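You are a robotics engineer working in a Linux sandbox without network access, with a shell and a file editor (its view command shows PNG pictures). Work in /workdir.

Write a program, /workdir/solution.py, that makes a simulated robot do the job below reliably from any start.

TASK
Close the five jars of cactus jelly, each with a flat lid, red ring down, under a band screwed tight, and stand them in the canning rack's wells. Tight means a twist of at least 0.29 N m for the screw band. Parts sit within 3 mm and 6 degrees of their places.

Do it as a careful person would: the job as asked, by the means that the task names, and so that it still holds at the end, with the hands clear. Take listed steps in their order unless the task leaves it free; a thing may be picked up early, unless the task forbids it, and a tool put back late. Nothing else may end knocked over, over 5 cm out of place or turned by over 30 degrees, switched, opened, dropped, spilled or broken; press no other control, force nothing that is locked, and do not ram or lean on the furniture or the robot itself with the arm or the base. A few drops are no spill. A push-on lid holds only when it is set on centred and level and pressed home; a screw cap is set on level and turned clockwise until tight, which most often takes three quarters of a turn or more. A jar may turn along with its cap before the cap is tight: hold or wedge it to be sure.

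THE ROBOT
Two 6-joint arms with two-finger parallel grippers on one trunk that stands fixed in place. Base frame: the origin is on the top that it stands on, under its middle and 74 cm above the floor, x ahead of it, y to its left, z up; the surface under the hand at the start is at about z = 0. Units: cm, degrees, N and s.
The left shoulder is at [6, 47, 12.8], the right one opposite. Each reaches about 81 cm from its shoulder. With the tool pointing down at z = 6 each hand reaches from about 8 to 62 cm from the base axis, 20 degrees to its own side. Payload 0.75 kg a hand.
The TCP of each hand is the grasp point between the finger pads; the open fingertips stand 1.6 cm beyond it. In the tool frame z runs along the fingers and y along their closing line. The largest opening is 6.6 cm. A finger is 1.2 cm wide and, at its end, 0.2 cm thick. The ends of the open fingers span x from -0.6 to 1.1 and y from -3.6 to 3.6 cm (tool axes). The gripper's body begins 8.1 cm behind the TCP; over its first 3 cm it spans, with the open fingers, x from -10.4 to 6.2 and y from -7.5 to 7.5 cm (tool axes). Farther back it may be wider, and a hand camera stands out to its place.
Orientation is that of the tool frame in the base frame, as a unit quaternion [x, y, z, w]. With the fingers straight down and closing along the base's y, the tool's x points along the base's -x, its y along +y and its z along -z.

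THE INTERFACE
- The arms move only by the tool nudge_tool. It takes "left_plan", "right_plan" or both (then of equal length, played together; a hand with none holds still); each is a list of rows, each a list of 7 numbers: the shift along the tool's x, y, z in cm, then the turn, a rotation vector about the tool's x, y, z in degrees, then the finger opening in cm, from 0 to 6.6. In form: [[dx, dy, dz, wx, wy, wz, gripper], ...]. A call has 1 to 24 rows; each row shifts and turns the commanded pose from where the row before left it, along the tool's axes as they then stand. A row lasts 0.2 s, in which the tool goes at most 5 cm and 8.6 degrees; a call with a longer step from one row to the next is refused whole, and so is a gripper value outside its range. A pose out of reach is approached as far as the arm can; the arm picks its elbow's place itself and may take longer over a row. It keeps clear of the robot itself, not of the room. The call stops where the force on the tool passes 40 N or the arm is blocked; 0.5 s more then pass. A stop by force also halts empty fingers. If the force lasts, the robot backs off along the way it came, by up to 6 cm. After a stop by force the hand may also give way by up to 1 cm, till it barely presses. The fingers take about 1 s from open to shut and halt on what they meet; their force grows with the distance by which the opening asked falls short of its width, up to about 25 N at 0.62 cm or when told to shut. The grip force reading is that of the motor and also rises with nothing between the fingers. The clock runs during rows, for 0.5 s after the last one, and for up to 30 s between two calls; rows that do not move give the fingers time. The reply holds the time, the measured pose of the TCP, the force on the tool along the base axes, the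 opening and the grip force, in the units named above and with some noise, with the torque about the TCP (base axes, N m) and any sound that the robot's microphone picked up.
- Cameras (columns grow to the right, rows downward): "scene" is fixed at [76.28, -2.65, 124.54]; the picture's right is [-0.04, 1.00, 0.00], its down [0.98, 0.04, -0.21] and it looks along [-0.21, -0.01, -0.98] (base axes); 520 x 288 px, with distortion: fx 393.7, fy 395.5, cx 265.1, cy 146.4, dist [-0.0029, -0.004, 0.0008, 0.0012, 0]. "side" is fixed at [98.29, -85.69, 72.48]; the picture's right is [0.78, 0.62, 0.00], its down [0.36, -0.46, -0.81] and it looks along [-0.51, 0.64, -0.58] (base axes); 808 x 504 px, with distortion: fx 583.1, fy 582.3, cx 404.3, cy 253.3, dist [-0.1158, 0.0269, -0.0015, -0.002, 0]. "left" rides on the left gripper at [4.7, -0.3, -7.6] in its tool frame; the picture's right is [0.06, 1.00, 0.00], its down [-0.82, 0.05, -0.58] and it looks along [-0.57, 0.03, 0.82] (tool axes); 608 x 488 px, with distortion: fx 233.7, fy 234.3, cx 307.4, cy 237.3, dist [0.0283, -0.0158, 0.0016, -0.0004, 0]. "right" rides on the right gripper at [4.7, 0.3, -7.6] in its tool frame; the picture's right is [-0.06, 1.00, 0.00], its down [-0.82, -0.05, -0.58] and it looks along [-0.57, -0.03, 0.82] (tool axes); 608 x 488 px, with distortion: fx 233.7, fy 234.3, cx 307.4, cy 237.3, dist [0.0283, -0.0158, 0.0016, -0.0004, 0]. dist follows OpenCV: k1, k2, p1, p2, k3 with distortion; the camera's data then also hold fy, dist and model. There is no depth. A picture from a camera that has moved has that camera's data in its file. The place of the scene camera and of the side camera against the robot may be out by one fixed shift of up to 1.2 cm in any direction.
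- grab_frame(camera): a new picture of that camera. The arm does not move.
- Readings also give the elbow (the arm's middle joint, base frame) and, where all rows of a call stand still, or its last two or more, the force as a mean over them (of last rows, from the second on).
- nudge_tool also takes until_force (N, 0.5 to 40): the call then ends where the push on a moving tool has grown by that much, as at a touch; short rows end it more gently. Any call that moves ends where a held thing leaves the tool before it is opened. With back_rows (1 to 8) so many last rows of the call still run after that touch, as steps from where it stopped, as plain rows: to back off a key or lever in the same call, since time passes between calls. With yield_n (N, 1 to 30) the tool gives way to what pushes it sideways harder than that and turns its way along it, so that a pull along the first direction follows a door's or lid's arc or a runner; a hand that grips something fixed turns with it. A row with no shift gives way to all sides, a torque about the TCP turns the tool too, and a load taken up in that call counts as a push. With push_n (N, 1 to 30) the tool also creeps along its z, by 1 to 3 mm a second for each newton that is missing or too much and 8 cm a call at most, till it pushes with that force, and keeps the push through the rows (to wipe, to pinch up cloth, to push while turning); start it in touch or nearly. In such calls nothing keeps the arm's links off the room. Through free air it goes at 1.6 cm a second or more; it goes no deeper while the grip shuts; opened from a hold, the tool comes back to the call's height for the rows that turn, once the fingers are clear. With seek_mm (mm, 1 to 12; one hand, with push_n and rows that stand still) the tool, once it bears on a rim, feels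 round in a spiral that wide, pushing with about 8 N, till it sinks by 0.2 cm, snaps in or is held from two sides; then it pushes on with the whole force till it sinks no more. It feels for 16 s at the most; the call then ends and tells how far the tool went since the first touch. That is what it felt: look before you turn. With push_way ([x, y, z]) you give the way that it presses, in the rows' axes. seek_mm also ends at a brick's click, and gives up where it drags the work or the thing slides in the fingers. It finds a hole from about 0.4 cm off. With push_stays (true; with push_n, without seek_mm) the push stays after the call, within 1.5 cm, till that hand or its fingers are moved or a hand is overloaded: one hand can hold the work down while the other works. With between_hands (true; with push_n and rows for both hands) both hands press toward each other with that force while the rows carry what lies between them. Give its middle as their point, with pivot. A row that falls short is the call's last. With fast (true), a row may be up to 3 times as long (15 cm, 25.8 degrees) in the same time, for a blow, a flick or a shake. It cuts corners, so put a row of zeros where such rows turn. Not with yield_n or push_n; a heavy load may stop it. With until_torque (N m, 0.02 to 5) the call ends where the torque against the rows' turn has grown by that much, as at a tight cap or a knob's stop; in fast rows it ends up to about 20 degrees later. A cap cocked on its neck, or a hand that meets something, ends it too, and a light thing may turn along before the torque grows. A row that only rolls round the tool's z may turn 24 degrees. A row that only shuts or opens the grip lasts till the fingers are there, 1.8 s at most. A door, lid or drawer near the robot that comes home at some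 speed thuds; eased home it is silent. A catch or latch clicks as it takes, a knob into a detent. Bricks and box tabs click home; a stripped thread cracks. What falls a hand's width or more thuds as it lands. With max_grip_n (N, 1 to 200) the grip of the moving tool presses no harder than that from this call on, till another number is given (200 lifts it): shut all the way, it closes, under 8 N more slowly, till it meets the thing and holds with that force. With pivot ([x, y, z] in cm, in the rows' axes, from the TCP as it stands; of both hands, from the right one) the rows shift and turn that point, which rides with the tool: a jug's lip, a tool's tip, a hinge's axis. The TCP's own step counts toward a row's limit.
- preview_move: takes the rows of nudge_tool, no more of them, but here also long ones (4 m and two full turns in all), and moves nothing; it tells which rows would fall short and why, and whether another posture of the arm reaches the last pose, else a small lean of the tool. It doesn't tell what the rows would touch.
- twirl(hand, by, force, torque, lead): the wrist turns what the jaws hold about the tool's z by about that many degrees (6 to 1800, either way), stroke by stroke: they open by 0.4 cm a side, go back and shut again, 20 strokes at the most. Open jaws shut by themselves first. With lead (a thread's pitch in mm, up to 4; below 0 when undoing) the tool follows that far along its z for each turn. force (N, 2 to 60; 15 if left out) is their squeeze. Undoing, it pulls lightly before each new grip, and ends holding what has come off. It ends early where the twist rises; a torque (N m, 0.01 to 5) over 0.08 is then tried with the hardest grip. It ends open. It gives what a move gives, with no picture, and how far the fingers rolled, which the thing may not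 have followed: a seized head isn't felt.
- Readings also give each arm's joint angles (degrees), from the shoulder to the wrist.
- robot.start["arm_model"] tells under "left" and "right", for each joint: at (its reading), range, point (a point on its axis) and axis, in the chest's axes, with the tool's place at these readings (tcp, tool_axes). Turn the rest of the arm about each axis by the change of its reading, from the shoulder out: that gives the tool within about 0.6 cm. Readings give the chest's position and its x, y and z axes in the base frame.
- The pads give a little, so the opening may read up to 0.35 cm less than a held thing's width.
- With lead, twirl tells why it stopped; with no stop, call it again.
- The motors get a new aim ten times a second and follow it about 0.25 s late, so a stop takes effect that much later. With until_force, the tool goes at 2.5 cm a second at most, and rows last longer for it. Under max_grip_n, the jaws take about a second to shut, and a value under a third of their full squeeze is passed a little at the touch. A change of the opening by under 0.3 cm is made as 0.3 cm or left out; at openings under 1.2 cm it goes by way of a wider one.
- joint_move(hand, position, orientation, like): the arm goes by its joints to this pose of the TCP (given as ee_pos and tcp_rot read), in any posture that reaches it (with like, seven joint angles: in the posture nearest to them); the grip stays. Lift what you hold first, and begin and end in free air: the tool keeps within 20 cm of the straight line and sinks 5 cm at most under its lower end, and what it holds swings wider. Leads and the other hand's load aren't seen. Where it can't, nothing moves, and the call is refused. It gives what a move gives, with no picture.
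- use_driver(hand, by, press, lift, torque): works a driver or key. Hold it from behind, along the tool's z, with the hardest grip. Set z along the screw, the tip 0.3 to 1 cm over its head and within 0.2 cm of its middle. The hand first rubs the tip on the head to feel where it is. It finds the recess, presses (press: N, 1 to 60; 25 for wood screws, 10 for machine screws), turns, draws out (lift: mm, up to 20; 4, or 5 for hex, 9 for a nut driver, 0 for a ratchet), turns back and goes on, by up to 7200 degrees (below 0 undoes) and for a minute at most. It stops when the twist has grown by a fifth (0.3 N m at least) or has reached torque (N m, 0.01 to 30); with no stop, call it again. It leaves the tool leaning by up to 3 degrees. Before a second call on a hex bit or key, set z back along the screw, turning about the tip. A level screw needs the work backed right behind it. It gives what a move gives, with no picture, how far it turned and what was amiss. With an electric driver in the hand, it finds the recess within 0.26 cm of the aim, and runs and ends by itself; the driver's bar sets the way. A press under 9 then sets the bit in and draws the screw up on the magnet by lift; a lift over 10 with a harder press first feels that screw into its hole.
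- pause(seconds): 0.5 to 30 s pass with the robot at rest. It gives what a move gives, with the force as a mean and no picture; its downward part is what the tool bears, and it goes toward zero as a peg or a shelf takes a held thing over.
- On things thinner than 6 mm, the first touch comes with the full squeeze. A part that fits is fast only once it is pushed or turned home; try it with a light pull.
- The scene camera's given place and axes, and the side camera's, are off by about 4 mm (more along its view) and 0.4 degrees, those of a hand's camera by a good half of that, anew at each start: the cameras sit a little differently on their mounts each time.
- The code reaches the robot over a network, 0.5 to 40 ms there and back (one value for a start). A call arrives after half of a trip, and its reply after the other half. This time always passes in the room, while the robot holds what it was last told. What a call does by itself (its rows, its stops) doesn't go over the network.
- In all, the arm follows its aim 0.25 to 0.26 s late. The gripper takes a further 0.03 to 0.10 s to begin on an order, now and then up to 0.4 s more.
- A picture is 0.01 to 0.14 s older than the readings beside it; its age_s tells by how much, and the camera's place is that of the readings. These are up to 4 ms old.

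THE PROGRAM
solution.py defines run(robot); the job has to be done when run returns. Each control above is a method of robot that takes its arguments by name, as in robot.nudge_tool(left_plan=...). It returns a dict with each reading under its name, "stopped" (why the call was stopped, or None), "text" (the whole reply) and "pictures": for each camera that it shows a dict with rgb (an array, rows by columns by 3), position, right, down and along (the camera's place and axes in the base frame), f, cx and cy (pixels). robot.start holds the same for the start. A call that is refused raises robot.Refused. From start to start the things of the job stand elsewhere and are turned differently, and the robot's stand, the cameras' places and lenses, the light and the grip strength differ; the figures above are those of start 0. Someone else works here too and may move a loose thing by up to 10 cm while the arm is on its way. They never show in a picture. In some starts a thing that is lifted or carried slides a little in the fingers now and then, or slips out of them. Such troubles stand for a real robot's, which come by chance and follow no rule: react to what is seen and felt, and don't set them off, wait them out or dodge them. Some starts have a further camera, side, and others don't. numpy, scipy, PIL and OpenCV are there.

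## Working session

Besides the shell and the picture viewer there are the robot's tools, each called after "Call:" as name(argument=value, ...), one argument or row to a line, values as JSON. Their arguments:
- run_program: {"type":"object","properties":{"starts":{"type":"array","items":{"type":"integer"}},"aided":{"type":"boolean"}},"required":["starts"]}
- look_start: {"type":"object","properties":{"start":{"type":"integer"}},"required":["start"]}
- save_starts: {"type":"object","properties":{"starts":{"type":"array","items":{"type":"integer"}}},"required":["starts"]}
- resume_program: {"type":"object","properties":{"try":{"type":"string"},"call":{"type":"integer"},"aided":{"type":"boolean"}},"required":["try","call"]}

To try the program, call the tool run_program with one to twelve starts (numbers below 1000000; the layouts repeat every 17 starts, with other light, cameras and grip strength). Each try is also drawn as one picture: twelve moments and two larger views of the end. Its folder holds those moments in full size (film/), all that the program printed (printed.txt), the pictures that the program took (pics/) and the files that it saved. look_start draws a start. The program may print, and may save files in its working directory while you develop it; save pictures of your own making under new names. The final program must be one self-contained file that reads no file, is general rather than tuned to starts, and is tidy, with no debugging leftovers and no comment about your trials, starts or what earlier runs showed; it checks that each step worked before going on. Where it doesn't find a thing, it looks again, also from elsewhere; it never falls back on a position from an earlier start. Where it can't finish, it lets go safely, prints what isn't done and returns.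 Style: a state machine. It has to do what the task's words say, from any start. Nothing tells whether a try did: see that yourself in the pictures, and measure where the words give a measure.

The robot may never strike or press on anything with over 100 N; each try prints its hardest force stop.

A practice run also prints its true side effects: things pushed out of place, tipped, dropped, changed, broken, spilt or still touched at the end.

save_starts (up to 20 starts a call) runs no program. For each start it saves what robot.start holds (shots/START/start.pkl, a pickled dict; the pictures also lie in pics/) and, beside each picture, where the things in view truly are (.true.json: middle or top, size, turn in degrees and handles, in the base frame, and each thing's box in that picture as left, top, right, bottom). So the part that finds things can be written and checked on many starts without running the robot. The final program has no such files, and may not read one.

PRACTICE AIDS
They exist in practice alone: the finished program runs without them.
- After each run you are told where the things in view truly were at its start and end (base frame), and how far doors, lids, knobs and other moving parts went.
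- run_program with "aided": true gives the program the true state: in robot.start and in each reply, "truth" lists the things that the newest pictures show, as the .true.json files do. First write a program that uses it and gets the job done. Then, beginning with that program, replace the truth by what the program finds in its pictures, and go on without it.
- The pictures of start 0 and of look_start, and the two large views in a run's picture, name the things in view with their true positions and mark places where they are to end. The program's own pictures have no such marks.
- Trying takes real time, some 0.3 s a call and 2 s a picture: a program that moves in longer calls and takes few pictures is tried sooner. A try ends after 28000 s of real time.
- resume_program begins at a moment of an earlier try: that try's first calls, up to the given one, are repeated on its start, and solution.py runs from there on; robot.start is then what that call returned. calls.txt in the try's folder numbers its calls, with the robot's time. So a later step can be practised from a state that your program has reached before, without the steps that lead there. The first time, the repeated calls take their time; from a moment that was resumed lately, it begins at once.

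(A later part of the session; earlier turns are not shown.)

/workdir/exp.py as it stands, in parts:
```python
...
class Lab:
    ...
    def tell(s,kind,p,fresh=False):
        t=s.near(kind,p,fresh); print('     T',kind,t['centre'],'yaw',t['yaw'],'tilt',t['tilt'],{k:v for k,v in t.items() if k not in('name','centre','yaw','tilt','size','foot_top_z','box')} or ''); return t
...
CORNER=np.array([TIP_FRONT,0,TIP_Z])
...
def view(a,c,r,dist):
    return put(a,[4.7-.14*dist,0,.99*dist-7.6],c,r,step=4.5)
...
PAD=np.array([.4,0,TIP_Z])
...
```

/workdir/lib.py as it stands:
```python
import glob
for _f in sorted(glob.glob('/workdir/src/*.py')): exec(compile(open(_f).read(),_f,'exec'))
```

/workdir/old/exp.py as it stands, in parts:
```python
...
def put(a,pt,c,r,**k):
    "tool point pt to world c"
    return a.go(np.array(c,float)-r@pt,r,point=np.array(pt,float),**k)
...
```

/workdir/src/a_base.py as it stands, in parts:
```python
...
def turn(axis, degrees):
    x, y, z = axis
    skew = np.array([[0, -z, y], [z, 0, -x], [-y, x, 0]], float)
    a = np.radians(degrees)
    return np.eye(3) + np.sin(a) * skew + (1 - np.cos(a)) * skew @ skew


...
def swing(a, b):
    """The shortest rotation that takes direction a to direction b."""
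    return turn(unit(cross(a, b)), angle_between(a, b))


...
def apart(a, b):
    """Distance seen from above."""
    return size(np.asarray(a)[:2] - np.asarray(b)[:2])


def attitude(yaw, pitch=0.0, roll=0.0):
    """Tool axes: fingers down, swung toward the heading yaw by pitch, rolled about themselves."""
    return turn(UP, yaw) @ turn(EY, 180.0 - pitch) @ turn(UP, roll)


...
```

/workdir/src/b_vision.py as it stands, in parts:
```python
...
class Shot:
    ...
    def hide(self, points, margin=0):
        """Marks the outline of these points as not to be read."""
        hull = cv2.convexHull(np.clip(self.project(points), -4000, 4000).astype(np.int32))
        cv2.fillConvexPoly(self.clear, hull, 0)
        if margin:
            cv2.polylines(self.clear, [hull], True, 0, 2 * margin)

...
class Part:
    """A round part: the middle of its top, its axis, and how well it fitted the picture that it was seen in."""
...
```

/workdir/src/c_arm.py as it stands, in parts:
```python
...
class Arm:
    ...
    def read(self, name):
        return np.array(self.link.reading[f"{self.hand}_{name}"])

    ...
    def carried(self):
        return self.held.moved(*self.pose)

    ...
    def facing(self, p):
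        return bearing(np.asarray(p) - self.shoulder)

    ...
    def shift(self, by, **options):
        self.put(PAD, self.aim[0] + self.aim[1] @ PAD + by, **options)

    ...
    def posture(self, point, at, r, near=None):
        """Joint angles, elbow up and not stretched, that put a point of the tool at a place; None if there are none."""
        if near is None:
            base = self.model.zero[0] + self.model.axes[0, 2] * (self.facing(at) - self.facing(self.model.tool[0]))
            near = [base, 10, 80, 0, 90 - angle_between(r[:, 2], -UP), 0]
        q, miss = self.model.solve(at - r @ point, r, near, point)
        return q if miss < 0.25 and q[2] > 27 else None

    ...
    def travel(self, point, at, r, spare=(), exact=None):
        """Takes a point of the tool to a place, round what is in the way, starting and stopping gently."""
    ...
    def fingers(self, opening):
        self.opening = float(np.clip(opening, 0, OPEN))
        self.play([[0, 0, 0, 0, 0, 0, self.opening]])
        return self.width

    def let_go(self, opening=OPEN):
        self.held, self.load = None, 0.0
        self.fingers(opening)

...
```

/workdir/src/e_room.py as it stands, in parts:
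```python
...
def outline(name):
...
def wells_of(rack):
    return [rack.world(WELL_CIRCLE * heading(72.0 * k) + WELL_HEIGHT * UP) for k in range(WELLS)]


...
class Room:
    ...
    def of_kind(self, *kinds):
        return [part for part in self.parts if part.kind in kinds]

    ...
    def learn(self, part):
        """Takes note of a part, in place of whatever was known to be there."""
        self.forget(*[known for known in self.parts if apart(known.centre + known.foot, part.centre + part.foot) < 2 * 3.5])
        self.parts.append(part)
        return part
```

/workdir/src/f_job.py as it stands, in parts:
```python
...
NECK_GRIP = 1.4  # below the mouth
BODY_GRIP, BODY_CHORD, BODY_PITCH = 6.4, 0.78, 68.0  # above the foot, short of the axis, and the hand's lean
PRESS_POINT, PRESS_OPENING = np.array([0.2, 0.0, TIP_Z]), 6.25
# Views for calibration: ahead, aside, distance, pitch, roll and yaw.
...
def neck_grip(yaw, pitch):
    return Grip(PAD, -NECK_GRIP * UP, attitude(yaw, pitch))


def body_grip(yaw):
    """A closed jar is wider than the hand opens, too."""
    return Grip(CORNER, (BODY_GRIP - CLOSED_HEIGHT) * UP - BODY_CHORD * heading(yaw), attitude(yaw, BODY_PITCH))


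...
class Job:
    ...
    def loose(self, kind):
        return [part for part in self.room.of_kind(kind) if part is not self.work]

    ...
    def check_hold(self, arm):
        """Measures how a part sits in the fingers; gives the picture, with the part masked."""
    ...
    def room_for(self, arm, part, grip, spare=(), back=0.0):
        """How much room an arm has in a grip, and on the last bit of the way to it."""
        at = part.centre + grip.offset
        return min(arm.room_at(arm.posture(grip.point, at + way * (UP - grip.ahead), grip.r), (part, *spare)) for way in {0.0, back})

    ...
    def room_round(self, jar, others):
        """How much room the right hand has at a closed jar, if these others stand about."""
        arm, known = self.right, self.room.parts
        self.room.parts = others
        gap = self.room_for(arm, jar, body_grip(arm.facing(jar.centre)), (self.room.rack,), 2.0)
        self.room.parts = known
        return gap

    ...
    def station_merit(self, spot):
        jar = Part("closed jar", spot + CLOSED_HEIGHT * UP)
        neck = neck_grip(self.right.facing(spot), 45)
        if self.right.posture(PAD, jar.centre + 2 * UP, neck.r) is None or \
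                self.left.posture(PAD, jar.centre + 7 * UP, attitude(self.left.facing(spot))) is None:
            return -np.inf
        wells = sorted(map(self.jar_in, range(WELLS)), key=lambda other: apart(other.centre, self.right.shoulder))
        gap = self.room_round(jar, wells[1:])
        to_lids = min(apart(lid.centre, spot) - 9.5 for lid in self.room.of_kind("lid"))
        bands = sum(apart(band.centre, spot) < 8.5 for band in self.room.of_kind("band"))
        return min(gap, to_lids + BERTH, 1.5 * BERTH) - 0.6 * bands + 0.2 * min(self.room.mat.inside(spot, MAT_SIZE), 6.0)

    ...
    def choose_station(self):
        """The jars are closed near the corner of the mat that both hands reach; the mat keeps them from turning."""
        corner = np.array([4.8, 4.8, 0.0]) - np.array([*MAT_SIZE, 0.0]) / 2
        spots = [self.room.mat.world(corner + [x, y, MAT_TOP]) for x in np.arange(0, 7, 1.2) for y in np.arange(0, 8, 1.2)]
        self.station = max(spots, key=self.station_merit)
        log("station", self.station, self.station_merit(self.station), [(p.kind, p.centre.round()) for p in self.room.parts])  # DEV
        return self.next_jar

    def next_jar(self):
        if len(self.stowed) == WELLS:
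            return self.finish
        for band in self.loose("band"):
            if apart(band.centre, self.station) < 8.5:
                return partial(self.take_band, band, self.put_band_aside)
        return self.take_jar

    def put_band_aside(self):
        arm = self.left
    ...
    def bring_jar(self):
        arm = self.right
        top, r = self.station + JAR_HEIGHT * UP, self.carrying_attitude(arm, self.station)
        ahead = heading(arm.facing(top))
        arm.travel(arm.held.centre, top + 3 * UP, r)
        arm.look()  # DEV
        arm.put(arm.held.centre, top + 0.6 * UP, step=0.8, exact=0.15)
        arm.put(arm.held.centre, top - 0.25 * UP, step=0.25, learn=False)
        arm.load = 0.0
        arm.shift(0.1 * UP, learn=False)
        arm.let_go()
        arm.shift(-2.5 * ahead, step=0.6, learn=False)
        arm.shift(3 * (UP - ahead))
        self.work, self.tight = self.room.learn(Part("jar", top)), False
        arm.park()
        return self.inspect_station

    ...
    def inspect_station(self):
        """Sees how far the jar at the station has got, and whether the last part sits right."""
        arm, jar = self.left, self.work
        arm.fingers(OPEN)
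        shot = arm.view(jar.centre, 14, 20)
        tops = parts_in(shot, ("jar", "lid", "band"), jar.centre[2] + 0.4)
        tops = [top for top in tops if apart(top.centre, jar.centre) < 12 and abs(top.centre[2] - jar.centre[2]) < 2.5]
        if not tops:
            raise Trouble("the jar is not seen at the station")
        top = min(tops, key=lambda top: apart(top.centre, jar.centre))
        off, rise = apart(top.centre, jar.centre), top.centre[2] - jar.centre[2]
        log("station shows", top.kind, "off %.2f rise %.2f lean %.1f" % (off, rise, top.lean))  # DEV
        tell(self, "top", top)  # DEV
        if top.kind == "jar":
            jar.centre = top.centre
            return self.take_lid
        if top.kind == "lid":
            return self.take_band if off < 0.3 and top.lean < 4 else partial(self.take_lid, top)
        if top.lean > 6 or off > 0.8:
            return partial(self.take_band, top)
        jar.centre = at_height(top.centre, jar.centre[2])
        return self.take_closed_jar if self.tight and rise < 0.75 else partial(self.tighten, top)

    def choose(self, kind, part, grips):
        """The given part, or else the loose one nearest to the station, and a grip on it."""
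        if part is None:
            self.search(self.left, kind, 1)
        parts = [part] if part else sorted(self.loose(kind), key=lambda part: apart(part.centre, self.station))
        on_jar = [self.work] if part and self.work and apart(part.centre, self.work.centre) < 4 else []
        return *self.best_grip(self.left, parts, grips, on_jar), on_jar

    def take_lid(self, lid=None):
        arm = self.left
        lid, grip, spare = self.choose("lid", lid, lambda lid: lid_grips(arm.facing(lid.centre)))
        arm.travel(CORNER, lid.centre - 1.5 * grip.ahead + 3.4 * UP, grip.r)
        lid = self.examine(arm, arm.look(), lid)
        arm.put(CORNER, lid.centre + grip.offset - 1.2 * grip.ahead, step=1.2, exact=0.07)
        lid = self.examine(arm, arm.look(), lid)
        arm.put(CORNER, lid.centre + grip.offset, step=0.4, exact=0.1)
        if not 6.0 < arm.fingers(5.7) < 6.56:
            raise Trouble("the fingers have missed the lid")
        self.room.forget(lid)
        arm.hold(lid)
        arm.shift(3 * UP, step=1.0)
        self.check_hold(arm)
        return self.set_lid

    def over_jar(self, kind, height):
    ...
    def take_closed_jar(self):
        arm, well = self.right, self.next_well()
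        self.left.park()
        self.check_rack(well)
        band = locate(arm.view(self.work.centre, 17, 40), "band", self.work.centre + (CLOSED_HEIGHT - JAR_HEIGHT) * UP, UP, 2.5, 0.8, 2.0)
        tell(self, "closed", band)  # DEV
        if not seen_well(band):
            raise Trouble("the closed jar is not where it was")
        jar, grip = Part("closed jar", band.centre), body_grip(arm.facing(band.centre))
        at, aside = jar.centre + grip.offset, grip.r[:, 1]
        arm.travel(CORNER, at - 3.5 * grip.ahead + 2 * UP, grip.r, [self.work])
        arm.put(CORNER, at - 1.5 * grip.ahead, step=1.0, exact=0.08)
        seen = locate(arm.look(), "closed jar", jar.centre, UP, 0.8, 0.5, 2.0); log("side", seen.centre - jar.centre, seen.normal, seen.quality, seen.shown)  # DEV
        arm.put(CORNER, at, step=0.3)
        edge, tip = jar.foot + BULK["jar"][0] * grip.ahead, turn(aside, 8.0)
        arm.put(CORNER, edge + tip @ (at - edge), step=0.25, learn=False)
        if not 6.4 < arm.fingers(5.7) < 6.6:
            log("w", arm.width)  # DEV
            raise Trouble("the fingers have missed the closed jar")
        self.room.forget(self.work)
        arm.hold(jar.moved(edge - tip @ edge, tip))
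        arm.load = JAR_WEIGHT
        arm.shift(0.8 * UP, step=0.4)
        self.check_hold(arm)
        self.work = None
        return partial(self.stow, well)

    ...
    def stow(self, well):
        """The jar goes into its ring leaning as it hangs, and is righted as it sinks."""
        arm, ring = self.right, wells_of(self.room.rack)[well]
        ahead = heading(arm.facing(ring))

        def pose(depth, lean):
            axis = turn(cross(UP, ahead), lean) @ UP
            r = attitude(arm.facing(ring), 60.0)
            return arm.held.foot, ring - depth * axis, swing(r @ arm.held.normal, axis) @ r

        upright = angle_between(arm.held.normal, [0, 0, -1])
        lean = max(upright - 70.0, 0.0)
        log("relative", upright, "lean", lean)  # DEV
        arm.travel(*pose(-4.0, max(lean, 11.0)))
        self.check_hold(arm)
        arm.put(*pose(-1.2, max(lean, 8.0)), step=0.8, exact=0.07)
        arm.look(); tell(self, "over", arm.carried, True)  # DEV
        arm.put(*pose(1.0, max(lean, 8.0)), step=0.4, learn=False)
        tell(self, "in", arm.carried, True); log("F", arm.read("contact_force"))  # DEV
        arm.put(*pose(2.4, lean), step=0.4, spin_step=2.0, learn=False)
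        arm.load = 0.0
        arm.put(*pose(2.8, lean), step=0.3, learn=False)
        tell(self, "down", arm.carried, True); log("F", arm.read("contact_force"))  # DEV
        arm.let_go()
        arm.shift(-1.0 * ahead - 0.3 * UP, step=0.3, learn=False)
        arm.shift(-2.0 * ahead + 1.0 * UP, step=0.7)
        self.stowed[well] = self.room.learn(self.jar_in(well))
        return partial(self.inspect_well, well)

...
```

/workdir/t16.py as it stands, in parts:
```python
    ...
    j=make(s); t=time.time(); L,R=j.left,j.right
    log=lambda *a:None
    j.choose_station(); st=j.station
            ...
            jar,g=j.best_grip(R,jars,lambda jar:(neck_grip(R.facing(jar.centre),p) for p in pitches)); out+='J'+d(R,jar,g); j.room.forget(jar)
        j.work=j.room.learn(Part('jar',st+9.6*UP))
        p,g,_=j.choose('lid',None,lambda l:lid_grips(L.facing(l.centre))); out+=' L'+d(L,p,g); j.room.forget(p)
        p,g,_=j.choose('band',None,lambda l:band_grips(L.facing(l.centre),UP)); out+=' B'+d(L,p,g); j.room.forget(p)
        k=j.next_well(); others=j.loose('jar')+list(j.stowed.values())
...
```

```bash
cd /workdir; python3 - <<'E'
p='src/f_job.py'; s=open(p).read()
s=s.replace('''        to_lids = min(apart(lid.centre, spot) - 9.5 for lid in self.room.of_kind("lid"))
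''','''        lids = sorted(apart(lid.centre, spot) for lid in self.room.of_kind("lid")) + [np.inf] * 2
''').replace("return min(gap, to_lids + BERTH, 1.5 * BERTH)","return min(gap, 2 * (lids[0] - 6.5), lids[1] - 10.5, 1.5 * BERTH)")
s=s.replace('''                return partial(self.take_band, band, self.put_band_aside)
        return self.take_jar
''','''                return partial(self.take_band, band, self.put_band_aside)
        crowded = any(apart(lid.centre, self.station) < 14 for lid in self.loose("lid"))
        return self.take_lid if crowded and not self.left.held else self.take_jar
''')
s=s.replace('''        self.check_hold(arm)
        return self.set_lid
''','''        self.check_hold(arm)
        return self.set_lid if self.work else self.take_jar
''')
s=s.replace('''        arm.fingers(OPEN)
        shot = arm.view(jar.centre, 14, 20)
''','''        if not arm.held:
            arm.fingers(OPEN)
        shot = arm.view(jar.centre, 14, 20)
        if arm.held:
            shot.hide(arm.carried.outline(), 4)
''').replace('''            jar.centre = top.centre
            return self.take_lid
''','''            jar.centre = top.centre
            return self.set_lid if arm.held else self.take_lid
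''').replace("for x in np.arange(0, 7, 1.2) for y in np.arange(0, 8, 1.2)","for x in np.arange(0, 9, 1.2) for y in np.arange(0, 8, 1.2)")
open(p,'w').write(s)
p='t16.py'; s=open(p).read()
s=s.replace("log=lambda *a:None","import lib; lib.log=lambda *a:None")
s=s.replace("""        j.work=j.room.learn(Part('jar',st+9.6*UP))
""","""        if not any(apart(l.centre,st)<14 for l in j.loose('lid')): j.work=j.room.learn(Part('jar',st+9.6*UP))
""").replace("""        p,g,_=j.choose('band'""","""        j.work=j.room.learn(Part('jar',st+9.6*UP))
        p,g,_=j.choose('band'""")
open(p,'w').write(s)
E
python3 t16.py
```

```text
0 station [36.8 18.6] in 4.8 m 0.7 dL 42 dR 72 bands 1 aside 10.4
   J45/0:7.8 L20/0:2.5 B15/0:1.7 S2.9 W38:12.0 | J45/0:7.4 L20/0:1.9 B15/0:3.8 S2.9 W326:4.3 | J45/0:9.3 L20/0:2.1 B15/0:5.4 S2.9 W110:3.3 | J45/0:25.9 L20/0:2.6 B15/0:7.6 S0.3 W182:2.3 |  L20/0:13.6 B15/0:18.5 S0.3 W254:2.2 |  1.4s
1 station [41.7 13.7] in 6.0 m 3.1 dL 49 dR 70 bands 1 aside 9.8
   J40/0:2.3 L20/0:2.6 B15/0:3.1 S3.6 W36:9.1 | J40/0:3.9 L28/0:1.6 B15/0:5.3 S3.6 W108:3.6 | J40/0:3.8 L20/0:2.0 B15/0:3.5 S2.5 W324:3.9 | J40/0:1.9 L20/0:2.3 B15/0:7.4 S2.5 W180:2.2 | J40/0:12.2 L20/0:10.7 B15/0:19.5 S2.5 W252:1.1 |  1.2s
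2 station [44.2 13.8] in 6.0 m 3.6 dL 51 dR 72 bands 1 aside 8.8
   J45/0:2.1 L20/-20:2.1 B15/0:2.8 S3.5 W39:12.9 | J45/0:5.2 L28/0:1.6 B15/-25:2.7 S3.5 W327:3.7 | J45/0:2.4 L20/0:2.0 B15/0:3.9 S3.5 W111:3.9 | J45/0:10.9 L20/0:2.2 B15/0:7.5 S3.5 W255:6.8 | J45/0:21.4 L20/0:12.5 B15/0:16.3 S3.5 W183:0.9 |  1.4s
3 station [37.6 18.1] in 6.0 m 3.6 dL 43 dR 72 bands 1 aside 9.8
   J45/0:4.0 L20/0:2.6 B15/0:2.2 S3.0 W39:5.1 | J45/0:3.9 L20/0:1.9 B15/0:4.1 S3.0 W111:3.6 | J45/0:7.6 L20/0:2.0 B15/0:3.9 S3.0 W327:4.0 | J45/0:6.8 L20/0:2.4 B15/0:7.8 S3.0 W183:5.3 | J45/0:24.8 L20/0:12.3 B15/0:15.8 S3.0 W255:1.3 |  1.4s
4 station [41.  14.8] in 6.0 m 0.3 dL 48 dR 71 bands 2 aside 11.1 aside 9.4
   J40/0:1.8 L20/0:2.1 B15/-50:2.8 S0.3 W35:5.9 | J40/0:4.9 L20/0:1.9 B15/0:4.2 S0.3 W107:2.7 | J40/0:10.2 L20/0:2.0 B15/0:5.9 S0.3 W323:4.1 | J40/0:16.5 L20/0:2.4 B15/0:9.5 S0.3 W251:2.3 |  L20/0:4.0 B15/0:18.9 S0.3 W179:-1.8 |  1.4s
5 station [42.9 14. ] in 6.0 m 1.2 dL 50 dR 71 bands 1 aside 9.6
   J40/0:5.8 L20/-20:2.1 B15/0:3.7 S0.6 W33:5.0 | J40/0:3.2 L20/0:1.9 B15/-25:1.9 S0.6 W105:2.4 | J40/0:1.9 L20/0:2.0 B15/0:5.9 S0.6 W321:4.1 | J40/0:6.9 L20/0:2.3 B15/0:7.2 S0.6 W249:-2.0 | J40/0:14.9 L20/0:13.6 B15/0:18.4 S0.6 W177:-2.7 |  1.4s
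6 station [40.7 15.4] in 6.0 m 3.0 dL 47 dR 71 bands 1 aside 10.7
   J45/0:9.5 L20/0:2.0 B15/0:3.0 S2.4 W35:7.8 | J45/0:1.6 L20/0:1.9 B15/0:4.5 S2.4 W107:3.5 | J45/0:5.0 L20/0:2.0 B15/0:4.6 S2.4 W323:4.1 | J45/0:11.2 L20/0:2.4 B15/0:4.7 S2.4 W179:1.7 | J45/0:19.8 L20/0:14.4 B15/0:15.8 S2.4 W251:1.6 |  1.3s
7 station [42.8 15.3] in 7.2 m 2.5 dL 49 dR 72 bands 1 aside 8.8
   J45/0:4.1 L20/-20:2.1 B15/0:2.7 S1.9 W30:8.7 | J45/0:10.3 L20/0:1.9 B15/-25:2.5 S1.9 W102:3.3 | J45/0:6.0 L20/0:2.0 B15/0:7.3 S1.9 W318:4.3 | J45/0:19.1 L20/0:2.4 B15/0:4.0 S1.9 W246:2.1 |  L20/0:4.6 B15/0:17.8 S1.9 W174:-0.5 |  1.3s
8 station [46.2 12.6] in 6.0 m 2.3 dL 53 dR 72 bands 1 aside 9.7
   J45/0:4.1 L20/0:2.7 B15/0:3.1 S1.7 W33:5.7 | J45/0:6.3 L28/0:1.6 B15/0:3.4 S1.7 W105:3.6 | J45/0:8.8 L20/0:2.0 B15/0:5.0 S1.7 W321:4.0 | J45/0:9.9 L20/0:2.3 B15/0:7.6 S1.7 W177:1.5 | J45/0:15.1 L20/0:12.2 B15/0:18.5 S1.7 W249:1.4 |  1.2s
9 station [34.9 18.7] in 4.8 m 1.1 dL 40 dR 72 bands 1 aside 11.3
   J45/0:4.0 L20/20:2.2 B15/0:2.3 S0.7 W37:6.5 | J45/0:8.4 L20/0:1.9 B15/0:3.6 S0.7 W109:3.2 | J45/0:5.3 L20/0:2.1 B15/0:6.0 S0.7 W325:4.4 | J45/0:6.9 L20/0:2.7 B15/0:8.3 S0.7 W181:0.5 | J45/0:23.8 L20/0:14.5 B15/0:19.1 S0.7 W253:2.5 |  1.3s
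10 station [43.5 12.9] in 4.8 m 3.0 dL 51 dR 71 bands 1 aside 11.0
   J40/0:2.8 L20/0:3.1 B15/0:3.4 S2.6 W34:4.6 | J40/0:3.0 L20/0:1.9 B15/0:4.6 S2.6 W106:3.6 | J40/0:4.0 L20/0:2.0 B15/0:4.3 S2.6 W178:2.7 | J40/0:3.6 L20/0:2.4 B15/0:6.2 S2.6 W322:-1.1 | J40/0:6.2 L20/0:12.6 B15/0:20.1 S2.6 W250:1.2 |  1.2s
11 station [44.8 10.9] in 6.0 m 2.4 dL 53 dR 70 bands 1 aside 11.1
   J40/0:4.0 L20/0:3.2 B15/0:2.5 S2.1 W33:11.3 | J40/0:9.8 L28/0:1.6 B15/0:5.0 S2.1 W105:3.6 | J40/0:2.1 L20/0:2.0 B15/0:5.6 S1.9 W321:4.0 | J40/0:23.7 L20/0:2.2 B15/0:6.5 S1.9 W177:2.1 |  L20/0:13.1 B15/0:14.4 S1.8 W249:1.3 |  1.2s
12 station [42.9 14.5] in 6.0 m 2.2 dL 49 dR 72 bands 1 aside 7.8
   J45/0:3.1 L20/0:2.4 B15/0:1.6 S1.6 W34:13.1 | J45/0:2.6 L28/0:1.6 B15/0:2.3 S1.6 W106:3.5 | J45/0:7.3 L20/0:2.0 B3/25:2.1 S1.6 W322:4.1 | J45/0:6.7 L20/0:2.3 B15/0:8.1 S1.6 W178:3.6 | J45/0:18.5 L20/0:3.6 B15/0:9.7 S1.6 W250:1.6 |  1.3s
13 station [42.6 11.6] in 6.0 m 3.6 dL 51 dR 69 bands 1 aside 11.0
   J40/0:1.9 L20/0:5.2 B15/0:3.3 S3.7 W35:9.6 | J40/0:4.3 L28/0:1.6 B15/0:2.1 S3.7 W107:3.7 | J40/0:4.3 L20/0:2.0 B15/0:5.6 S3.7 W323:3.9 | J40/0:4.5 L20/0:2.2 B15/0:7.3 S3.7 W179:6.1 | J40/0:18.9 L20/0:3.1 B15/0:16.1 S3.7 W251:0.8 |  1.1s
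14 station [42.8 11.2] in 4.8 m 1.6 dL 51 dR 69 bands 1 aside 12.5
   J40/0:3.3 L20/0:3.8 B15/0:1.9 S1.8 W36:6.3 | J40/0:3.1 L28/0:1.6 B15/0:5.7 S1.8 W108:3.6 | J40/0:2.6 L20/0:2.0 B15/0:7.2 S1.3 W324:3.9 | J40/0:7.1 L20/0:2.2 B15/0:5.6 S1.3 W252:3.0 | J40/0:10.8 L20/0:11.7 B15/0:20.9 S1.3 W180:0.0 |  1.1s
15 station [37.6 16.9] in 4.8 m 0.7 dL 44 dR 71 bands 1 aside 11.4
   J40/0:5.2 L20/0:3.2 B27/0:1.9 S0.3 W37:10.5 | J40/0:14.1 L20/0:1.9 B15/0:4.9 S0.3 W109:3.4 | J40/0:25.5 L20/0:2.0 B15/0:5.1 S0.3 W325:4.2 |  L20/0:2.4 B15/0:4.8 S0.3 W253:4.2 |  L20/0:15.1 B15/0:12.6 S0.3 W181:-0.3 |  1.2s
16 station [41.2 15.6] in 6.0 m 2.0 dL 47 dR 72 bands 2 aside 11.3 aside 9.3
   J45/0:2.2 L20/-20:2.1 B15/-25:1.8 S2.0 W38:10.9 | J45/0:9.6 L20/0:2.0 B15/0:3.3 S2.0 W110:3.7 | J45/0:2.0 L28/0:5.1 B15/0:5.5 S2.0 W326:3.8 | J45/0:14.6 L20/0:2.3 B15/0:10.1 S2.0 W182:1.2 | J45/0:23.5 L20/0:3.5 B15/0:16.4 S2.0 W254:0.8 |  1.3s
```

```bash
cd /workdir; cat runs/043_start0/printed.txt | cut -c1-170; echo; cat runs/044_start0/printed.txt | cut -c1-170 | head -50
```

```text
75 6.5 15
  pushed w 6.60 jar fore 13 side 1 (12) z 6.3 | hand 74.8 roll -0.2 yaw 0.3 q4,5 1 -15 [ 1.1  -0.06 -2.81]
  closed w 6.54 jar fore 13 side 0 (12) z 6.3 | hand 74.8 roll 0.1 yaw 0.2 q4,5 2 -15 [ 1.11 -0.08 -2.81]
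  lifted w 6.54 jar fore 13 side 1 (12) z 9.3 | hand 74.7 roll 0.2 yaw 0.3 q4,5 1 -11 [ 0.99 -0.02  0.2 ]
  shaken w 6.54 jar fore 13 side 0 (12) z 9.6 | hand 75.0 roll 0.4 yaw -0.3 q4,5 1 -11 [ 1.02 -0.73  0.5 ]
  left w 6.60 jar fore 1 side 1 (0) z 5.8 | hand 75.4 roll 0.2 yaw -0.3 q4,5 3 -23 [-3.77 -0.11 -2.47]
70 6.5 20
  pushed w 6.60 jar fore 18 side -1 (17) z 6.4 | hand 70.1 roll 0.4 yaw 0.1 q4,5 4 -6 [ 1.83  0.01 -2.43]
  closed w 6.54 jar fore 17 side 1 (17) z 6.4 | hand 70.1 roll 0.6 yaw 0.3 q4,5 2 -6 [ 1.84 -0.03 -2.43]
  lifted w 6.54 jar fore 18 side 4 (17) z 8.7 | hand 69.3 roll -2.3 yaw 0.7 q4,5 -3 -2 [ 1.71  0.22 -0.14]
  shaken w 6.51 jar fore 17 side 1 (16) z 9.6 | hand 70.1 roll 0.4 yaw 0.0 q4,5 -1 -2 [ 1.6  -0.51  0.74]
  left w 6.60 jar fore 1 side 1 (0) z 5.8 | hand 69.9 roll -0.1 yaw -0.4 q4,5 3 -15 [-3.86 -0.77 -2.72]
60 6.5 15
  pushed w 6.60 jar fore 12 side 1 (11) z 6.3 | hand 59.7 roll -0.1 yaw 0.3 q4,5 -0 10 [ 0.93  0.05 -2.76]
  closed w 6.51 jar fore 13 side 1 (12) z 6.3 | hand 59.8 roll -0.1 yaw 0.5 q4,5 1 10 [ 1.03  0.1  -2.69]
  lifted w 6.48 jar fore 16 side 1 (15) z 9.0 | hand 59.7 roll 0.1 yaw 0.1 q4,5 -1 14 [ 0.99  0.17 -0.03]
  shaken w 6.48 jar fore 19 side 2 (18) z 9.5 | hand 59.9 roll -0.2 yaw -0.7 q4,5 -2 14 [ 0.96 -0.67  0.52]
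  left w 6.60 jar fore 1 side 1 (0) z 5.8 | hand 59.9 roll -1.4 yaw 0.6 q4,5 -2 2 [-3.77 -0.02 -2.88]
70 6.5 12
  pushed w 6.60 jar fore 8 side 2 (7) z 6.1 | hand 69.9 roll 0.2 yaw 0.5 q4,5 3 -9 [ 0.65 -0.09 -2.96]
  closed w 6.54 jar fore 8 side 2 (8) z 6.1 | hand 69.9 roll 0.1 yaw 0.6 q4,5 3 -9 [ 0.68 -0.06 -2.95]
  lifted w 6.54 jar fore 7 side 1 (8) z 8.9 | hand 69.8 roll 0.3 yaw 1.4 q4,5 -2 -6 [ 0.48  0.36 -0.18]
  shaken w 6.54 jar fore 9 side 1 (7) z 9.4 | hand 69.9 roll 0.3 yaw 0.4 q4,5 1 -5 [ 0.64 -0.6   0.32]
  left w 6.60 jar fore 1 side 1 (0) z 5.8 | hand 70.4 roll -0.2 yaw 0.5 q4,5 4 -16 [-3.8  -0.01 -2.44]
55 6.5 20
  pushed w 6.60 jar fore 17 side 2 (16) z 6.4 | hand 55.3 roll -0.5 yaw -0.1 q4,5 -1 19 [ 1.72 -0.02 -2.4 ]
  closed w 6.54 jar fore 17 side 2 (16) z 6.4 | hand 55.3 roll -0.4 yaw 0.1 q4,5 0 19 [ 1.72 -0.01 -2.39]
  lifted w 6.54 jar fore 16 side 0 (16) z 8.7 | hand 53.9 roll 0.3 yaw 0.1 q4,5 -0 24 [ 1.56  0.28 -0.12]
  shaken w 6.54 jar fore 15 side 1 (15) z 9.4 | hand 55.1 roll -0.1 yaw -0.4 q4,5 0 23 [ 1.63 -0.68  0.56]
  left w 6.60 jar fore 0 side 0 (0) z 5.8 | hand 54.9 roll 0.1 yaw 0.5 q4,5 -1 10 [-3.79  0.04 -2.55]

Traceback (most recent call last):
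  File "solution.py", line 10, in run
    put(a,[0,0,-8],c,r); s=Shot(b.link.call('grab_frame',camera='side')['pictures']['side']); out.append((s.__dict__,a.q,a.pose,a.model.true_chain(a.q)[2]))
    ~~~^^^^^^^^^^^^^^^^
  File "/workdir/exp.py", line 53, in put
    return a.go(np.array(c,float)-r@pt,r,point=np.array(pt,float),**k)
           ~~~~^^^^^^^^^^^^^^^^^^^^^^^^^^^^^^^^^^^^^^^^^^^^^^^^^^^^^^^
  File "/workdir/src/c_arm.py", line 223, in go
    raise Trouble(f"the {self.hand} hand does not reach {p.round()}")
lib.Trouble: the right hand does not reach [ 61. -35.  34.]
```

```bash
cd /workdir; python3 - <<'E'
p='src/f_job.py'; s=open(p).read()
s=s.replace('''BODY_GRIP, BODY_CHORD, BODY_PITCH = 6.4, 0.78, 68.0  # above the foot, short of the axis, and the hand's lean
''','''BODY_GRIP, BODY_CHORD = 6.4, 0.78  # above the foot, and short of the axis
HANGING_LEAN, ENTRY_LEAN = 17.0, 10.0  # a closed jar's lean in the fingers, and as it enters its ring
BODY_PITCH = 54.0
''')
s=s.replace('''def body_grip(yaw):''','''def body_grip(yaw, pitch=BODY_PITCH):''').replace("attitude(yaw, BODY_PITCH))","attitude(yaw, pitch))")
s=s.replace('''        gap = self.room_for(arm, jar, body_grip(arm.facing(jar.centre)), (self.room.rack,), 2.0)
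''','''        in_rack = apart(jar.centre, self.room.rack.origin) < RACK_RADIUS
        grip = body_grip(arm.facing(jar.centre), BODY_PITCH + in_rack * (HANGING_LEAN - ENTRY_LEAN))
        gap = self.room_for(arm, jar, grip, (self.room.rack,), 2.0)
''')
s=s.replace("turn(aside, 8.0)\n        arm.put(CORNER, edge + tip @ (at - edge), step=0.25, learn=False)","turn(aside, HANGING_LEAN)\n        arm.put(CORNER, edge + turn(aside, HANGING_LEAN + 3) @ (at - edge), step=0.25, learn=False)")
a=s.index('        arm, ring = self.right, wells_of(self.room.rack)[well]'); b=s.index('        arm.let_go()\n        arm.shift(-1.0 * ahead')
s=s[:a]+'''        arm, ring = self.right, wells_of(self.room.rack)[well]
        ahead, aside = turn(UP, arm.facing(ring)).T[:2]

        def pose(depth, lean):
            """Below the entry lean the hand turns no further: the ring swivels the jar between the fingers."""
            axis, r = turn(aside, max(lean, ENTRY_LEAN)) @ UP, attitude(arm.facing(ring), BODY_PITCH)
            r = swing(r @ arm.held.normal, axis) @ r
            return CORNER, ring + turn(aside, min(lean - ENTRY_LEAN, 0)) @ (r @ (CORNER - arm.held.foot) - depth * axis), r

        arm.travel(*pose(-4.0, HANGING_LEAN - 2))
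        self.check_hold(arm)
        arm.put(*pose(-1.3, ENTRY_LEAN), step=0.7, spin_step=1.5, exact=0.07)
        self.check_hold(arm); tell(self, "over", arm.carried, True); log("foot", arm.carried.foot - ring)  # DEV
        arm.put(*pose(1.2, ENTRY_LEAN), step=0.4, learn=False)
        tell(self, "in", arm.carried, True); log("F", arm.read("contact_force"))  # DEV
        arm.put(*pose(2.2, ENTRY_LEAN / 2), step=0.3, learn=False)
        arm.load = 0.0
        arm.put(*pose(2.8, 1.0), step=0.3, learn=False)
        tell(self, "down", arm.carried, True); log("F", arm.read("contact_force"))  # DEV
'''+s[b:]
open(p,'w').write(s)
E
python3 t16.py | sed 's/ [LB][0-9]*\/[-0-9]*:[-0-9.]*//g'
```

```text
0 station [36.8 18.6] in 4.8 m 0.9 dL 42 dR 72 bands 1 aside 10.4
   J45/0:7.8 S4.3 W38:12.3 | J45/0:7.4 S4.3 W326:4.3 | J45/0:9.3 S4.3 W110:3.3 | J45/0:25.9 S0.5 W182:3.3 |  S0.5 W254:1.8 |  1.3s
1 station [40.5 12.6] in 4.8 m 3.3 dL 49 dR 69 bands 1 aside 9.8
   J40/0:2.3 S4.0 W36:9.1 | J40/0:3.9 S4.0 W108:3.6 | J40/0:3.8 S2.9 W324:3.9 | J40/0:1.9 S2.9 W180:4.1 | J40/0:12.2 S2.9 W252:0.8 |  1.0s
2 station [44.2 13.8] in 6.0 m 3.6 dL 51 dR 72 bands 1 aside 8.8
   J45/0:2.1 S5.3 W39:13.2 | J45/0:5.2 S5.3 W327:3.7 | J45/0:2.4 S5.3 W111:3.9 | J45/0:10.9 S3.7 W255:6.8 | J45/0:21.4 S3.7 W183:0.6 |  1.2s
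3 station [37.6 18.1] in 6.0 m 3.6 dL 43 dR 72 bands 1 aside 9.8
   J45/0:4.0 S3.0 W39:7.0 | J45/0:3.9 S3.0 W111:3.6 | J45/0:7.6 S3.0 W327:4.0 | J45/0:6.8 S3.0 W183:6.9 | J45/0:24.8 S3.0 W255:1.0 |  1.2s
4 station [39.6 12.5] in 4.8 m 0.9 dL 48 dR 68 bands 1 aside 11.1
   J40/0:1.8 S1.5 W35:7.7 | J40/0:4.9 S1.5 W107:3.4 | J40/0:10.2 S0.5 W323:4.1 | J40/0:16.5 S0.5 W251:3.2 |  S0.5 W179:-0.8 |  1.1s
5 station [41.8 12.7] in 4.8 m 1.6 dL 50 dR 70 bands 1 aside 9.7
   J40/0:5.8 S1.3 W33:5.4 | J40/0:3.2 S1.3 W105:3.1 | J40/0:1.9 S1.3 W321:4.1 | J40/0:6.9 S1.3 W249:0.1 | J40/0:14.9 S1.3 W177:-1.7 |  1.1s
6 station [39.5 14.2] in 4.8 m 3.2 dL 47 dR 70 bands 1 aside 10.7
   J40/0:1.9 S2.8 W35:7.9 | J40/0:1.7 S2.8 W107:3.5 | J40/0:9.8 S2.8 W323:4.1 | J40/0:11.1 S2.8 W179:3.7 | J40/0:19.9 S2.8 W251:1.3 |  1.0s
7 station [41.6 14.1] in 6.0 m 3.1 dL 48 dR 71 bands 1 aside 8.8
   J40/0:4.6 S2.5 W30:8.9 | J40/0:10.7 S2.5 W102:3.3 | J40/0:5.9 S2.5 W318:4.3 | J40/0:19.6 S2.5 W174:1.3 |  S2.5 W246:1.7 |  1.2s
8 station [42.6 11.3] in 4.8 m 2.7 dL 51 dR 69 bands 1 aside 9.7
   J40/0:2.3 S2.3 W33:5.8 | J40/0:4.6 S2.3 W105:3.6 | J40/0:9.3 S2.3 W321:4.0 | J40/0:1.9 S2.3 W177:2.9 | J40/0:10.7 S2.3 W249:1.0 |  1.1s
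9 station [34.9 18.7] in 4.8 m 1.4 dL 40 dR 72 bands 1 aside 11.3
   J45/0:4.0 S2.3 W37:7.9 | J45/0:8.4 S2.3 W325:4.4 | J45/0:5.3 S2.3 W109:3.2 | J45/0:6.9 S1.0 W181:1.4 | J45/0:23.8 S1.0 W253:2.1 |  1.2s
10 station [39.9 13. ] in 4.8 m 3.2 dL 48 dR 69 bands 1 aside 11.0
   J35/0:1.5 S2.8 W34:7.3 | J40/0:2.8 S2.8 W106:3.6 | J40/0:3.0 S2.8 W322:4.0 | J35/0:1.7 S2.8 W178:4.1 | J40/0:13.4 S2.8 W250:0.9 |  1.0s
11 station [43.6 10.9] in 6.0 m 3.2 dL 52 dR 69 bands 1 aside 11.1
   J40/0:4.0 S2.6 W33:11.6 | J40/0:9.8 S2.6 W105:3.6 | J40/0:2.1 S2.6 W321:4.0 | J40/0:23.7 S2.6 W177:3.0 |  S2.6 W249:0.9 |  1.0s
12 station [43.  15.7] in 6.0 m 3.0 dL 48 dR 73 bands 1 aside 7.8
   J45/0:3.1 S2.9 W34:13.2 | J45/0:2.6 S2.9 W106:3.5 | J45/0:7.3 S2.4 W322:4.1 | J45/0:6.7 S2.4 W178:4.5 | J45/0:18.5 S2.4 W250:1.3 |  1.3s
13 station [42.6 11.6] in 6.0 m 3.6 dL 51 dR 69 bands 1 aside 11.0
   J40/0:1.9 S4.2 W35:9.7 | J40/0:4.3 S4.2 W107:3.7 | J40/0:4.3 S4.2 W323:3.9 | J40/0:4.5 S4.2 W179:6.8 | J40/0:18.9 S4.2 W251:0.6 |  1.1s
14 station [42.8 11.2] in 4.8 m 1.6 dL 51 dR 69 bands 1 aside 12.5
   J40/0:3.3 S2.6 W36:6.4 | J40/0:3.1 S2.6 W324:3.9 | J40/0:2.6 S2.6 W108:3.6 | J40/0:7.1 S1.3 W180:2.3 | J40/0:10.8 S1.3 W252:0.8 |  1.1s
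15 station [37.6 16.9] in 4.8 m 1.8 dL 44 dR 71 bands 1 aside 11.4
   J40/0:5.2 S2.2 W37:12.1 | J40/0:14.1 S2.2 W109:3.4 | J40/0:25.5 S1.5 W325:4.2 |  S1.5 W181:0.6 |  S1.5 W253:1.6 |  1.1s
16 station [41.2 15.6] in 6.0 m 3.0 dL 47 dR 72 bands 2 aside 11.3 aside 9.3
   J45/0:2.2 S3.1 W38:11.4 | J45/0:9.6 S3.1 W110:3.7 | J45/0:2.0 S3.1 W326:3.8 | J45/0:14.6 S3.1 W182:2.2 | J45/0:23.5 S3.1 W254:0.6 |  1.2s
```

```bash
cd /workdir; sed -i 's/^BODY_PITCH = 54.0/BODY_PITCH = 45.0/' src/f_job.py; python3 t16.py | sed 's/ [LB][0-9]*\/[-0-9]*:[-0-9.]*//g'
```

```text
0 station [36.8 18.6] in 4.8 m 1.6 dL 42 dR 72 bands 1 aside 10.4
   J45/0:7.8 S3.8 W38:12.5 | J45/0:7.4 S3.8 W326:4.3 | J45/0:9.3 S3.8 W110:3.3 | J45/0:25.9 S1.2 W182:4.5 |  S1.2 W254:1.4 |  1.2s
1 station [42.9 14.9] in 7.2 m 3.6 dL 49 dR 72 bands 1 aside 9.8
   J45/0:1.9 S3.0 W36:9.2 | J45/0:2.9 S3.0 W108:3.6 | J45/0:3.2 S3.0 W324:3.9 | J45/0:5.8 S3.0 W180:5.6 | J45/0:14.1 S3.0 W252:0.9 |  1.2s
2 station [44.2 13.8] in 6.0 m 3.6 dL 51 dR 72 bands 1 aside 8.8
   J45/0:2.1 S4.9 W39:13.0 | J45/0:5.2 S4.9 W327:3.7 | J45/0:2.4 S4.9 W111:3.9 | J45/0:10.9 S3.7 W255:6.8 | J45/0:21.4 S3.7 W183:0.9 |  1.3s
3 station [36.5 16.9] in 4.8 m 3.4 dL 43 dR 71 bands 1 aside 9.8
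   J40/0:1.9 S3.0 W39:11.4 | J40/0:7.5 S3.0 W111:3.6 | J40/0:4.2 S3.0 W327:4.0 | J40/0:1.9 S3.0 W183:6.9 | J40/0:24.8 S3.0 W255:0.9 |  1.2s
4 station [39.7 13.7] in 4.8 m 1.0 dL 47 dR 69 bands 2 aside 11.1 aside 9.4
   J40/0:1.8 S1.3 W35:8.1 | J40/0:4.9 S1.3 W107:3.4 | J40/0:10.2 S1.3 W323:4.1 | J40/0:16.5 S1.3 W179:0.5 |  S1.3 W251:1.2 |  1.1s
5 station [41.8 12.7] in 4.8 m 1.5 dL 50 dR 70 bands 1 aside 9.7
   J40/0:5.8 S1.1 W33:5.9 | J40/0:3.2 S1.1 W105:3.4 | J40/0:1.9 S1.1 W321:4.1 | J40/0:6.9 S1.1 W177:1.0 | J40/0:14.9 S1.1 W249:1.1 |  1.1s
6 station [39.5 13. ] in 4.8 m 3.1 dL 48 dR 69 bands 1 aside 10.7
   J40/0:1.9 S3.0 W35:8.0 | J40/0:1.7 S3.0 W107:3.5 | J40/0:9.8 S2.7 W323:4.1 | J40/0:11.1 S2.7 W179:5.3 | J40/0:19.9 S2.7 W251:1.1 |  1.0s
7 station [40.3 11.7] in 4.8 m 3.1 dL 49 dR 68 bands 1 aside 10.6
   J40/0:4.6 S3.0 W30:9.2 | J40/0:10.7 S3.0 W102:3.3 | J40/0:5.9 S2.7 W318:4.3 | J40/0:19.6 S2.7 W174:2.6 |  S2.7 W246:1.4 |  1.0s
8 station [41.4 11.3] in 4.8 m 2.7 dL 50 dR 68 bands 1 aside 9.7
   J40/0:2.3 S2.3 W33:5.9 | J40/0:4.6 S2.3 W105:3.6 | J40/0:9.3 S2.3 W321:4.0 | J40/0:1.9 S2.3 W177:4.3 | J40/0:10.7 S2.3 W249:0.9 |  1.1s
9 station [34.9 18.7] in 4.8 m 1.8 dL 40 dR 72 bands 1 aside 11.3
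   J45/0:4.0 S2.1 W37:9.3 | J45/0:8.4 S2.1 W325:4.4 | J45/0:5.3 S2.1 W109:3.1 | J45/0:6.9 S1.4 W181:2.7 | J45/0:23.8 S1.4 W253:1.7 |  1.2s
10 station [44.7 12.9] in 4.8 m 2.9 dL 52 dR 71 bands 1 aside 11.0
   J40/0:2.8 S2.6 W34:7.0 | J40/0:3.0 S2.6 W106:3.6 | J40/0:4.0 S2.6 W178:5.4 | J40/0:3.6 S2.6 W322:1.0 | J40/0:6.2 S2.6 W250:0.9 |  1.2s
11 station [43.6 10.9] in 6.0 m 3.4 dL 52 dR 69 bands 1 aside 11.1
   J40/0:4.0 S2.9 W33:11.9 | J40/0:9.8 S2.9 W105:3.6 | J40/0:2.1 S2.8 W321:4.0 | J40/0:23.7 S2.8 W177:4.4 |  S2.8 W249:0.9 |  1.1s
12 station [43.  15.7] in 6.0 m 3.6 dL 48 dR 73 bands 1 aside 7.8
   J45/0:3.1 S3.5 W34:13.1 | J45/0:2.6 S3.5 W106:3.5 | J45/0:7.3 S3.0 W322:4.1 | J45/0:6.7 S3.0 W178:5.8 | J45/0:18.5 S3.0 W250:1.1 |  1.2s
13 station [42.6 11.6] in 6.0 m 3.6 dL 51 dR 69 bands 1 aside 11.0
   J40/0:1.9 S3.8 W35:10.0 | J40/0:4.3 S3.8 W107:3.7 | J40/0:4.3 S3.8 W323:3.9 | J40/0:4.5 S3.8 W179:6.8 | J40/0:18.9 S3.8 W251:0.9 |  1.1s
14 station [42.8 11.2] in 4.8 m 1.6 dL 51 dR 69 bands 1 aside 12.5
   J40/0:3.3 S2.4 W36:6.4 | J40/0:3.1 S2.4 W324:3.9 | J40/0:2.6 S2.4 W108:3.6 | J40/0:7.1 S1.3 W180:4.0 | J40/0:10.8 S1.3 W252:0.9 |  1.1s
15 station [37.6 16.9] in 4.8 m 1.9 dL 44 dR 71 bands 1 aside 11.4
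   J40/0:5.2 S2.1 W37:12.7 | J40/0:14.1 S2.1 W109:3.4 | J40/0:25.5 S1.6 W325:4.2 |  S1.6 W181:1.9 |  S1.6 W253:1.3 |  1.1s
16 station [41.2 14.4] in 6.0 m 3.0 dL 48 dR 71 bands 2 aside 11.3 aside 10.2
   J40/0:2.9 S3.4 W38:11.7 | J40/0:10.0 S3.4 W110:3.7 | J40/0:2.3 S3.3 W326:3.8 | J40/0:14.5 S3.3 W182:3.5 | J40/0:23.6 S3.3 W254:0.9 |  1.3s
```

```bash
cd /workdir; python3 - <<'E'
p='src/f_job.py'; s=open(p).read()
s=s.replace('''        neck = neck_grip(self.right.facing(spot), 45)
        if self.right.posture(PAD, jar.centre + 2 * UP, neck.r) is None or \\
                self.left.posture(PAD, jar.centre + 7 * UP, attitude(self.left.facing(spot))) is None:
            return -np.inf
''','''        grip = body_grip(self.right.facing(spot))
        if self.right.posture(CORNER, jar.centre + 1.5 * grip.ahead, grip.r) is None or \\
                self.left.posture(PAD, jar.centre + 7 * UP, attitude(self.left.facing(spot))) is None:
            return -np.inf
''')
open(p,'w').write(s)
E
python3 t16.py | sed 's/ [LB][0-9]*\/[-0-9]*:[-0-9.]*//g;s/J[0-9]*\/0:[0-9.]* //g' | paste - - | cut -c1-170
cat > dv.sh <<'E'
#!/bin/bash
# dv.sh [resume-run call] : writes the development stub
cat > /workdir/solution.py <<EOT
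import sys; sys.path.insert(0,'/workdir')
import lib
lib.RESUME=$([ -n "$1" ] && [ "$1" != - ] && echo "('$1',$2)" || echo None)
lib.STOP=${3:-None}
def run(robot):
    try: lib.run(robot)
    except SystemExit: pass
EOT
E
chmod +x dv.sh; ./dv.sh
```

```text
0 station [36.8 17.4] in 4.8 m 0.8 dL 43 dR 71 bands 1 aside 10.4	   S4.4 W38:12.5 | S4.4 W326:4.3 | S4.4 W110:3.3 | S0.4 W182:4.5 |  S0.4 W254:1.4 |  1.1s
1 station [42.9 14.9] in 7.2 m 3.6 dL 49 dR 72 bands 1 aside 9.8	   S3.0 W36:9.2 | S3.0 W108:3.6 | S3.0 W324:3.9 | S3.0 W180:5.6 | S3.0 W252:0.9 |  1.1s
2 station [44.2 13.8] in 6.0 m 3.6 dL 51 dR 72 bands 1 aside 8.8	   S4.9 W39:13.0 | S4.9 W327:3.7 | S4.9 W111:3.9 | S3.7 W255:6.8 | S3.7 W183:0.9 |  1.2s
3 station [36.5 16.9] in 4.8 m 3.4 dL 43 dR 71 bands 1 aside 9.8	   S3.0 W39:11.4 | S3.0 W111:3.6 | S3.0 W327:4.0 | S3.0 W183:6.9 | S3.0 W255:0.9 |  1.1s
4 station [39.7 13.7] in 4.8 m 1.0 dL 47 dR 69 bands 2 aside 11.1 aside 9.4	   S1.3 W35:8.1 | S1.3 W107:3.4 | S1.3 W323:4.1 | S1.3 W179:0.5 |  S1.3 W251:1.2 |  1.1s
5 station [41.8 12.7] in 4.8 m 1.5 dL 50 dR 70 bands 1 aside 9.7	   S1.1 W33:5.9 | S1.1 W105:3.4 | S1.1 W321:4.1 | S1.1 W177:1.0 | S1.1 W249:1.1 |  1.0s
6 station [39.5 13. ] in 4.8 m 3.1 dL 48 dR 69 bands 1 aside 10.7	   S3.0 W35:8.0 | S3.0 W107:3.5 | S2.7 W323:4.1 | S2.7 W179:5.3 | S2.7 W251:1.1 |  1.0s
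7 station [40.3 11.7] in 4.8 m 3.1 dL 49 dR 68 bands 1 aside 10.6	   S3.0 W30:9.2 | S3.0 W102:3.3 | S2.7 W318:4.3 | S2.7 W174:2.6 |  S2.7 W246:1.4 |  1.0s
8 station [41.4 11.3] in 4.8 m 2.7 dL 50 dR 68 bands 1 aside 9.7	   S2.3 W33:5.9 | S2.3 W105:3.6 | S2.3 W321:4.0 | S2.3 W177:4.3 | S2.3 W249:0.9 |  1.0s
9 station [34.9 18.7] in 4.8 m 1.8 dL 40 dR 72 bands 1 aside 11.3	   S2.1 W37:9.3 | S2.1 W325:4.4 | S2.1 W109:3.1 | S1.4 W181:2.7 | S1.4 W253:1.7 |  1.2s
10 station [44.7 12.9] in 4.8 m 2.9 dL 52 dR 71 bands 1 aside 11.0	   S2.6 W34:7.0 | S2.6 W106:3.6 | S2.6 W178:5.4 | S2.6 W322:1.0 | S2.6 W250:0.9 |  1.1s
11 station [43.6 10.9] in 6.0 m 3.4 dL 52 dR 69 bands 1 aside 11.1	   S2.9 W33:11.9 | S2.9 W105:3.6 | S2.8 W321:4.0 | S2.8 W177:4.4 |  S2.8 W249:0.9 |  1.0s
12 station [41.8 15.7] in 4.8 m 2.9 dL 48 dR 72 bands 1 aside 7.8	   S2.5 W34:13.1 | S2.5 W106:3.5 | S2.5 W322:4.1 | S2.5 W178:5.8 | S2.5 W250:1.1 |  1.2s
13 station [42.6 11.6] in 6.0 m 3.6 dL 51 dR 69 bands 1 aside 11.0	   S3.8 W35:10.0 | S3.8 W107:3.7 | S3.8 W323:3.9 | S3.8 W179:6.8 | S3.8 W251:0.9 |  1.1s
14 station [42.8 11.2] in 4.8 m 1.6 dL 51 dR 69 bands 1 aside 12.5	   S2.4 W36:6.4 | S2.4 W324:3.9 | S2.4 W108:3.6 | S1.3 W180:4.0 | S1.3 W252:0.9 |  1.1s
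15 station [37.6 16.9] in 4.8 m 1.9 dL 44 dR 71 bands 1 aside 11.4	   S2.1 W37:12.7 | S2.1 W109:3.4 | S1.6 W325:4.2 |  S1.6 W181:1.9 |  S1.6 W253:1.3 |  1.1s
16 station [41.2 14.4] in 6.0 m 3.0 dL 48 dR 71 bands 2 aside 11.3 aside 10.2	   S3.4 W38:11.7 | S3.4 W110:3.7 | S3.3 W326:3.8 | S3.3 W182:3.5 | S3.3 W254:0.9 |  1.3s
```

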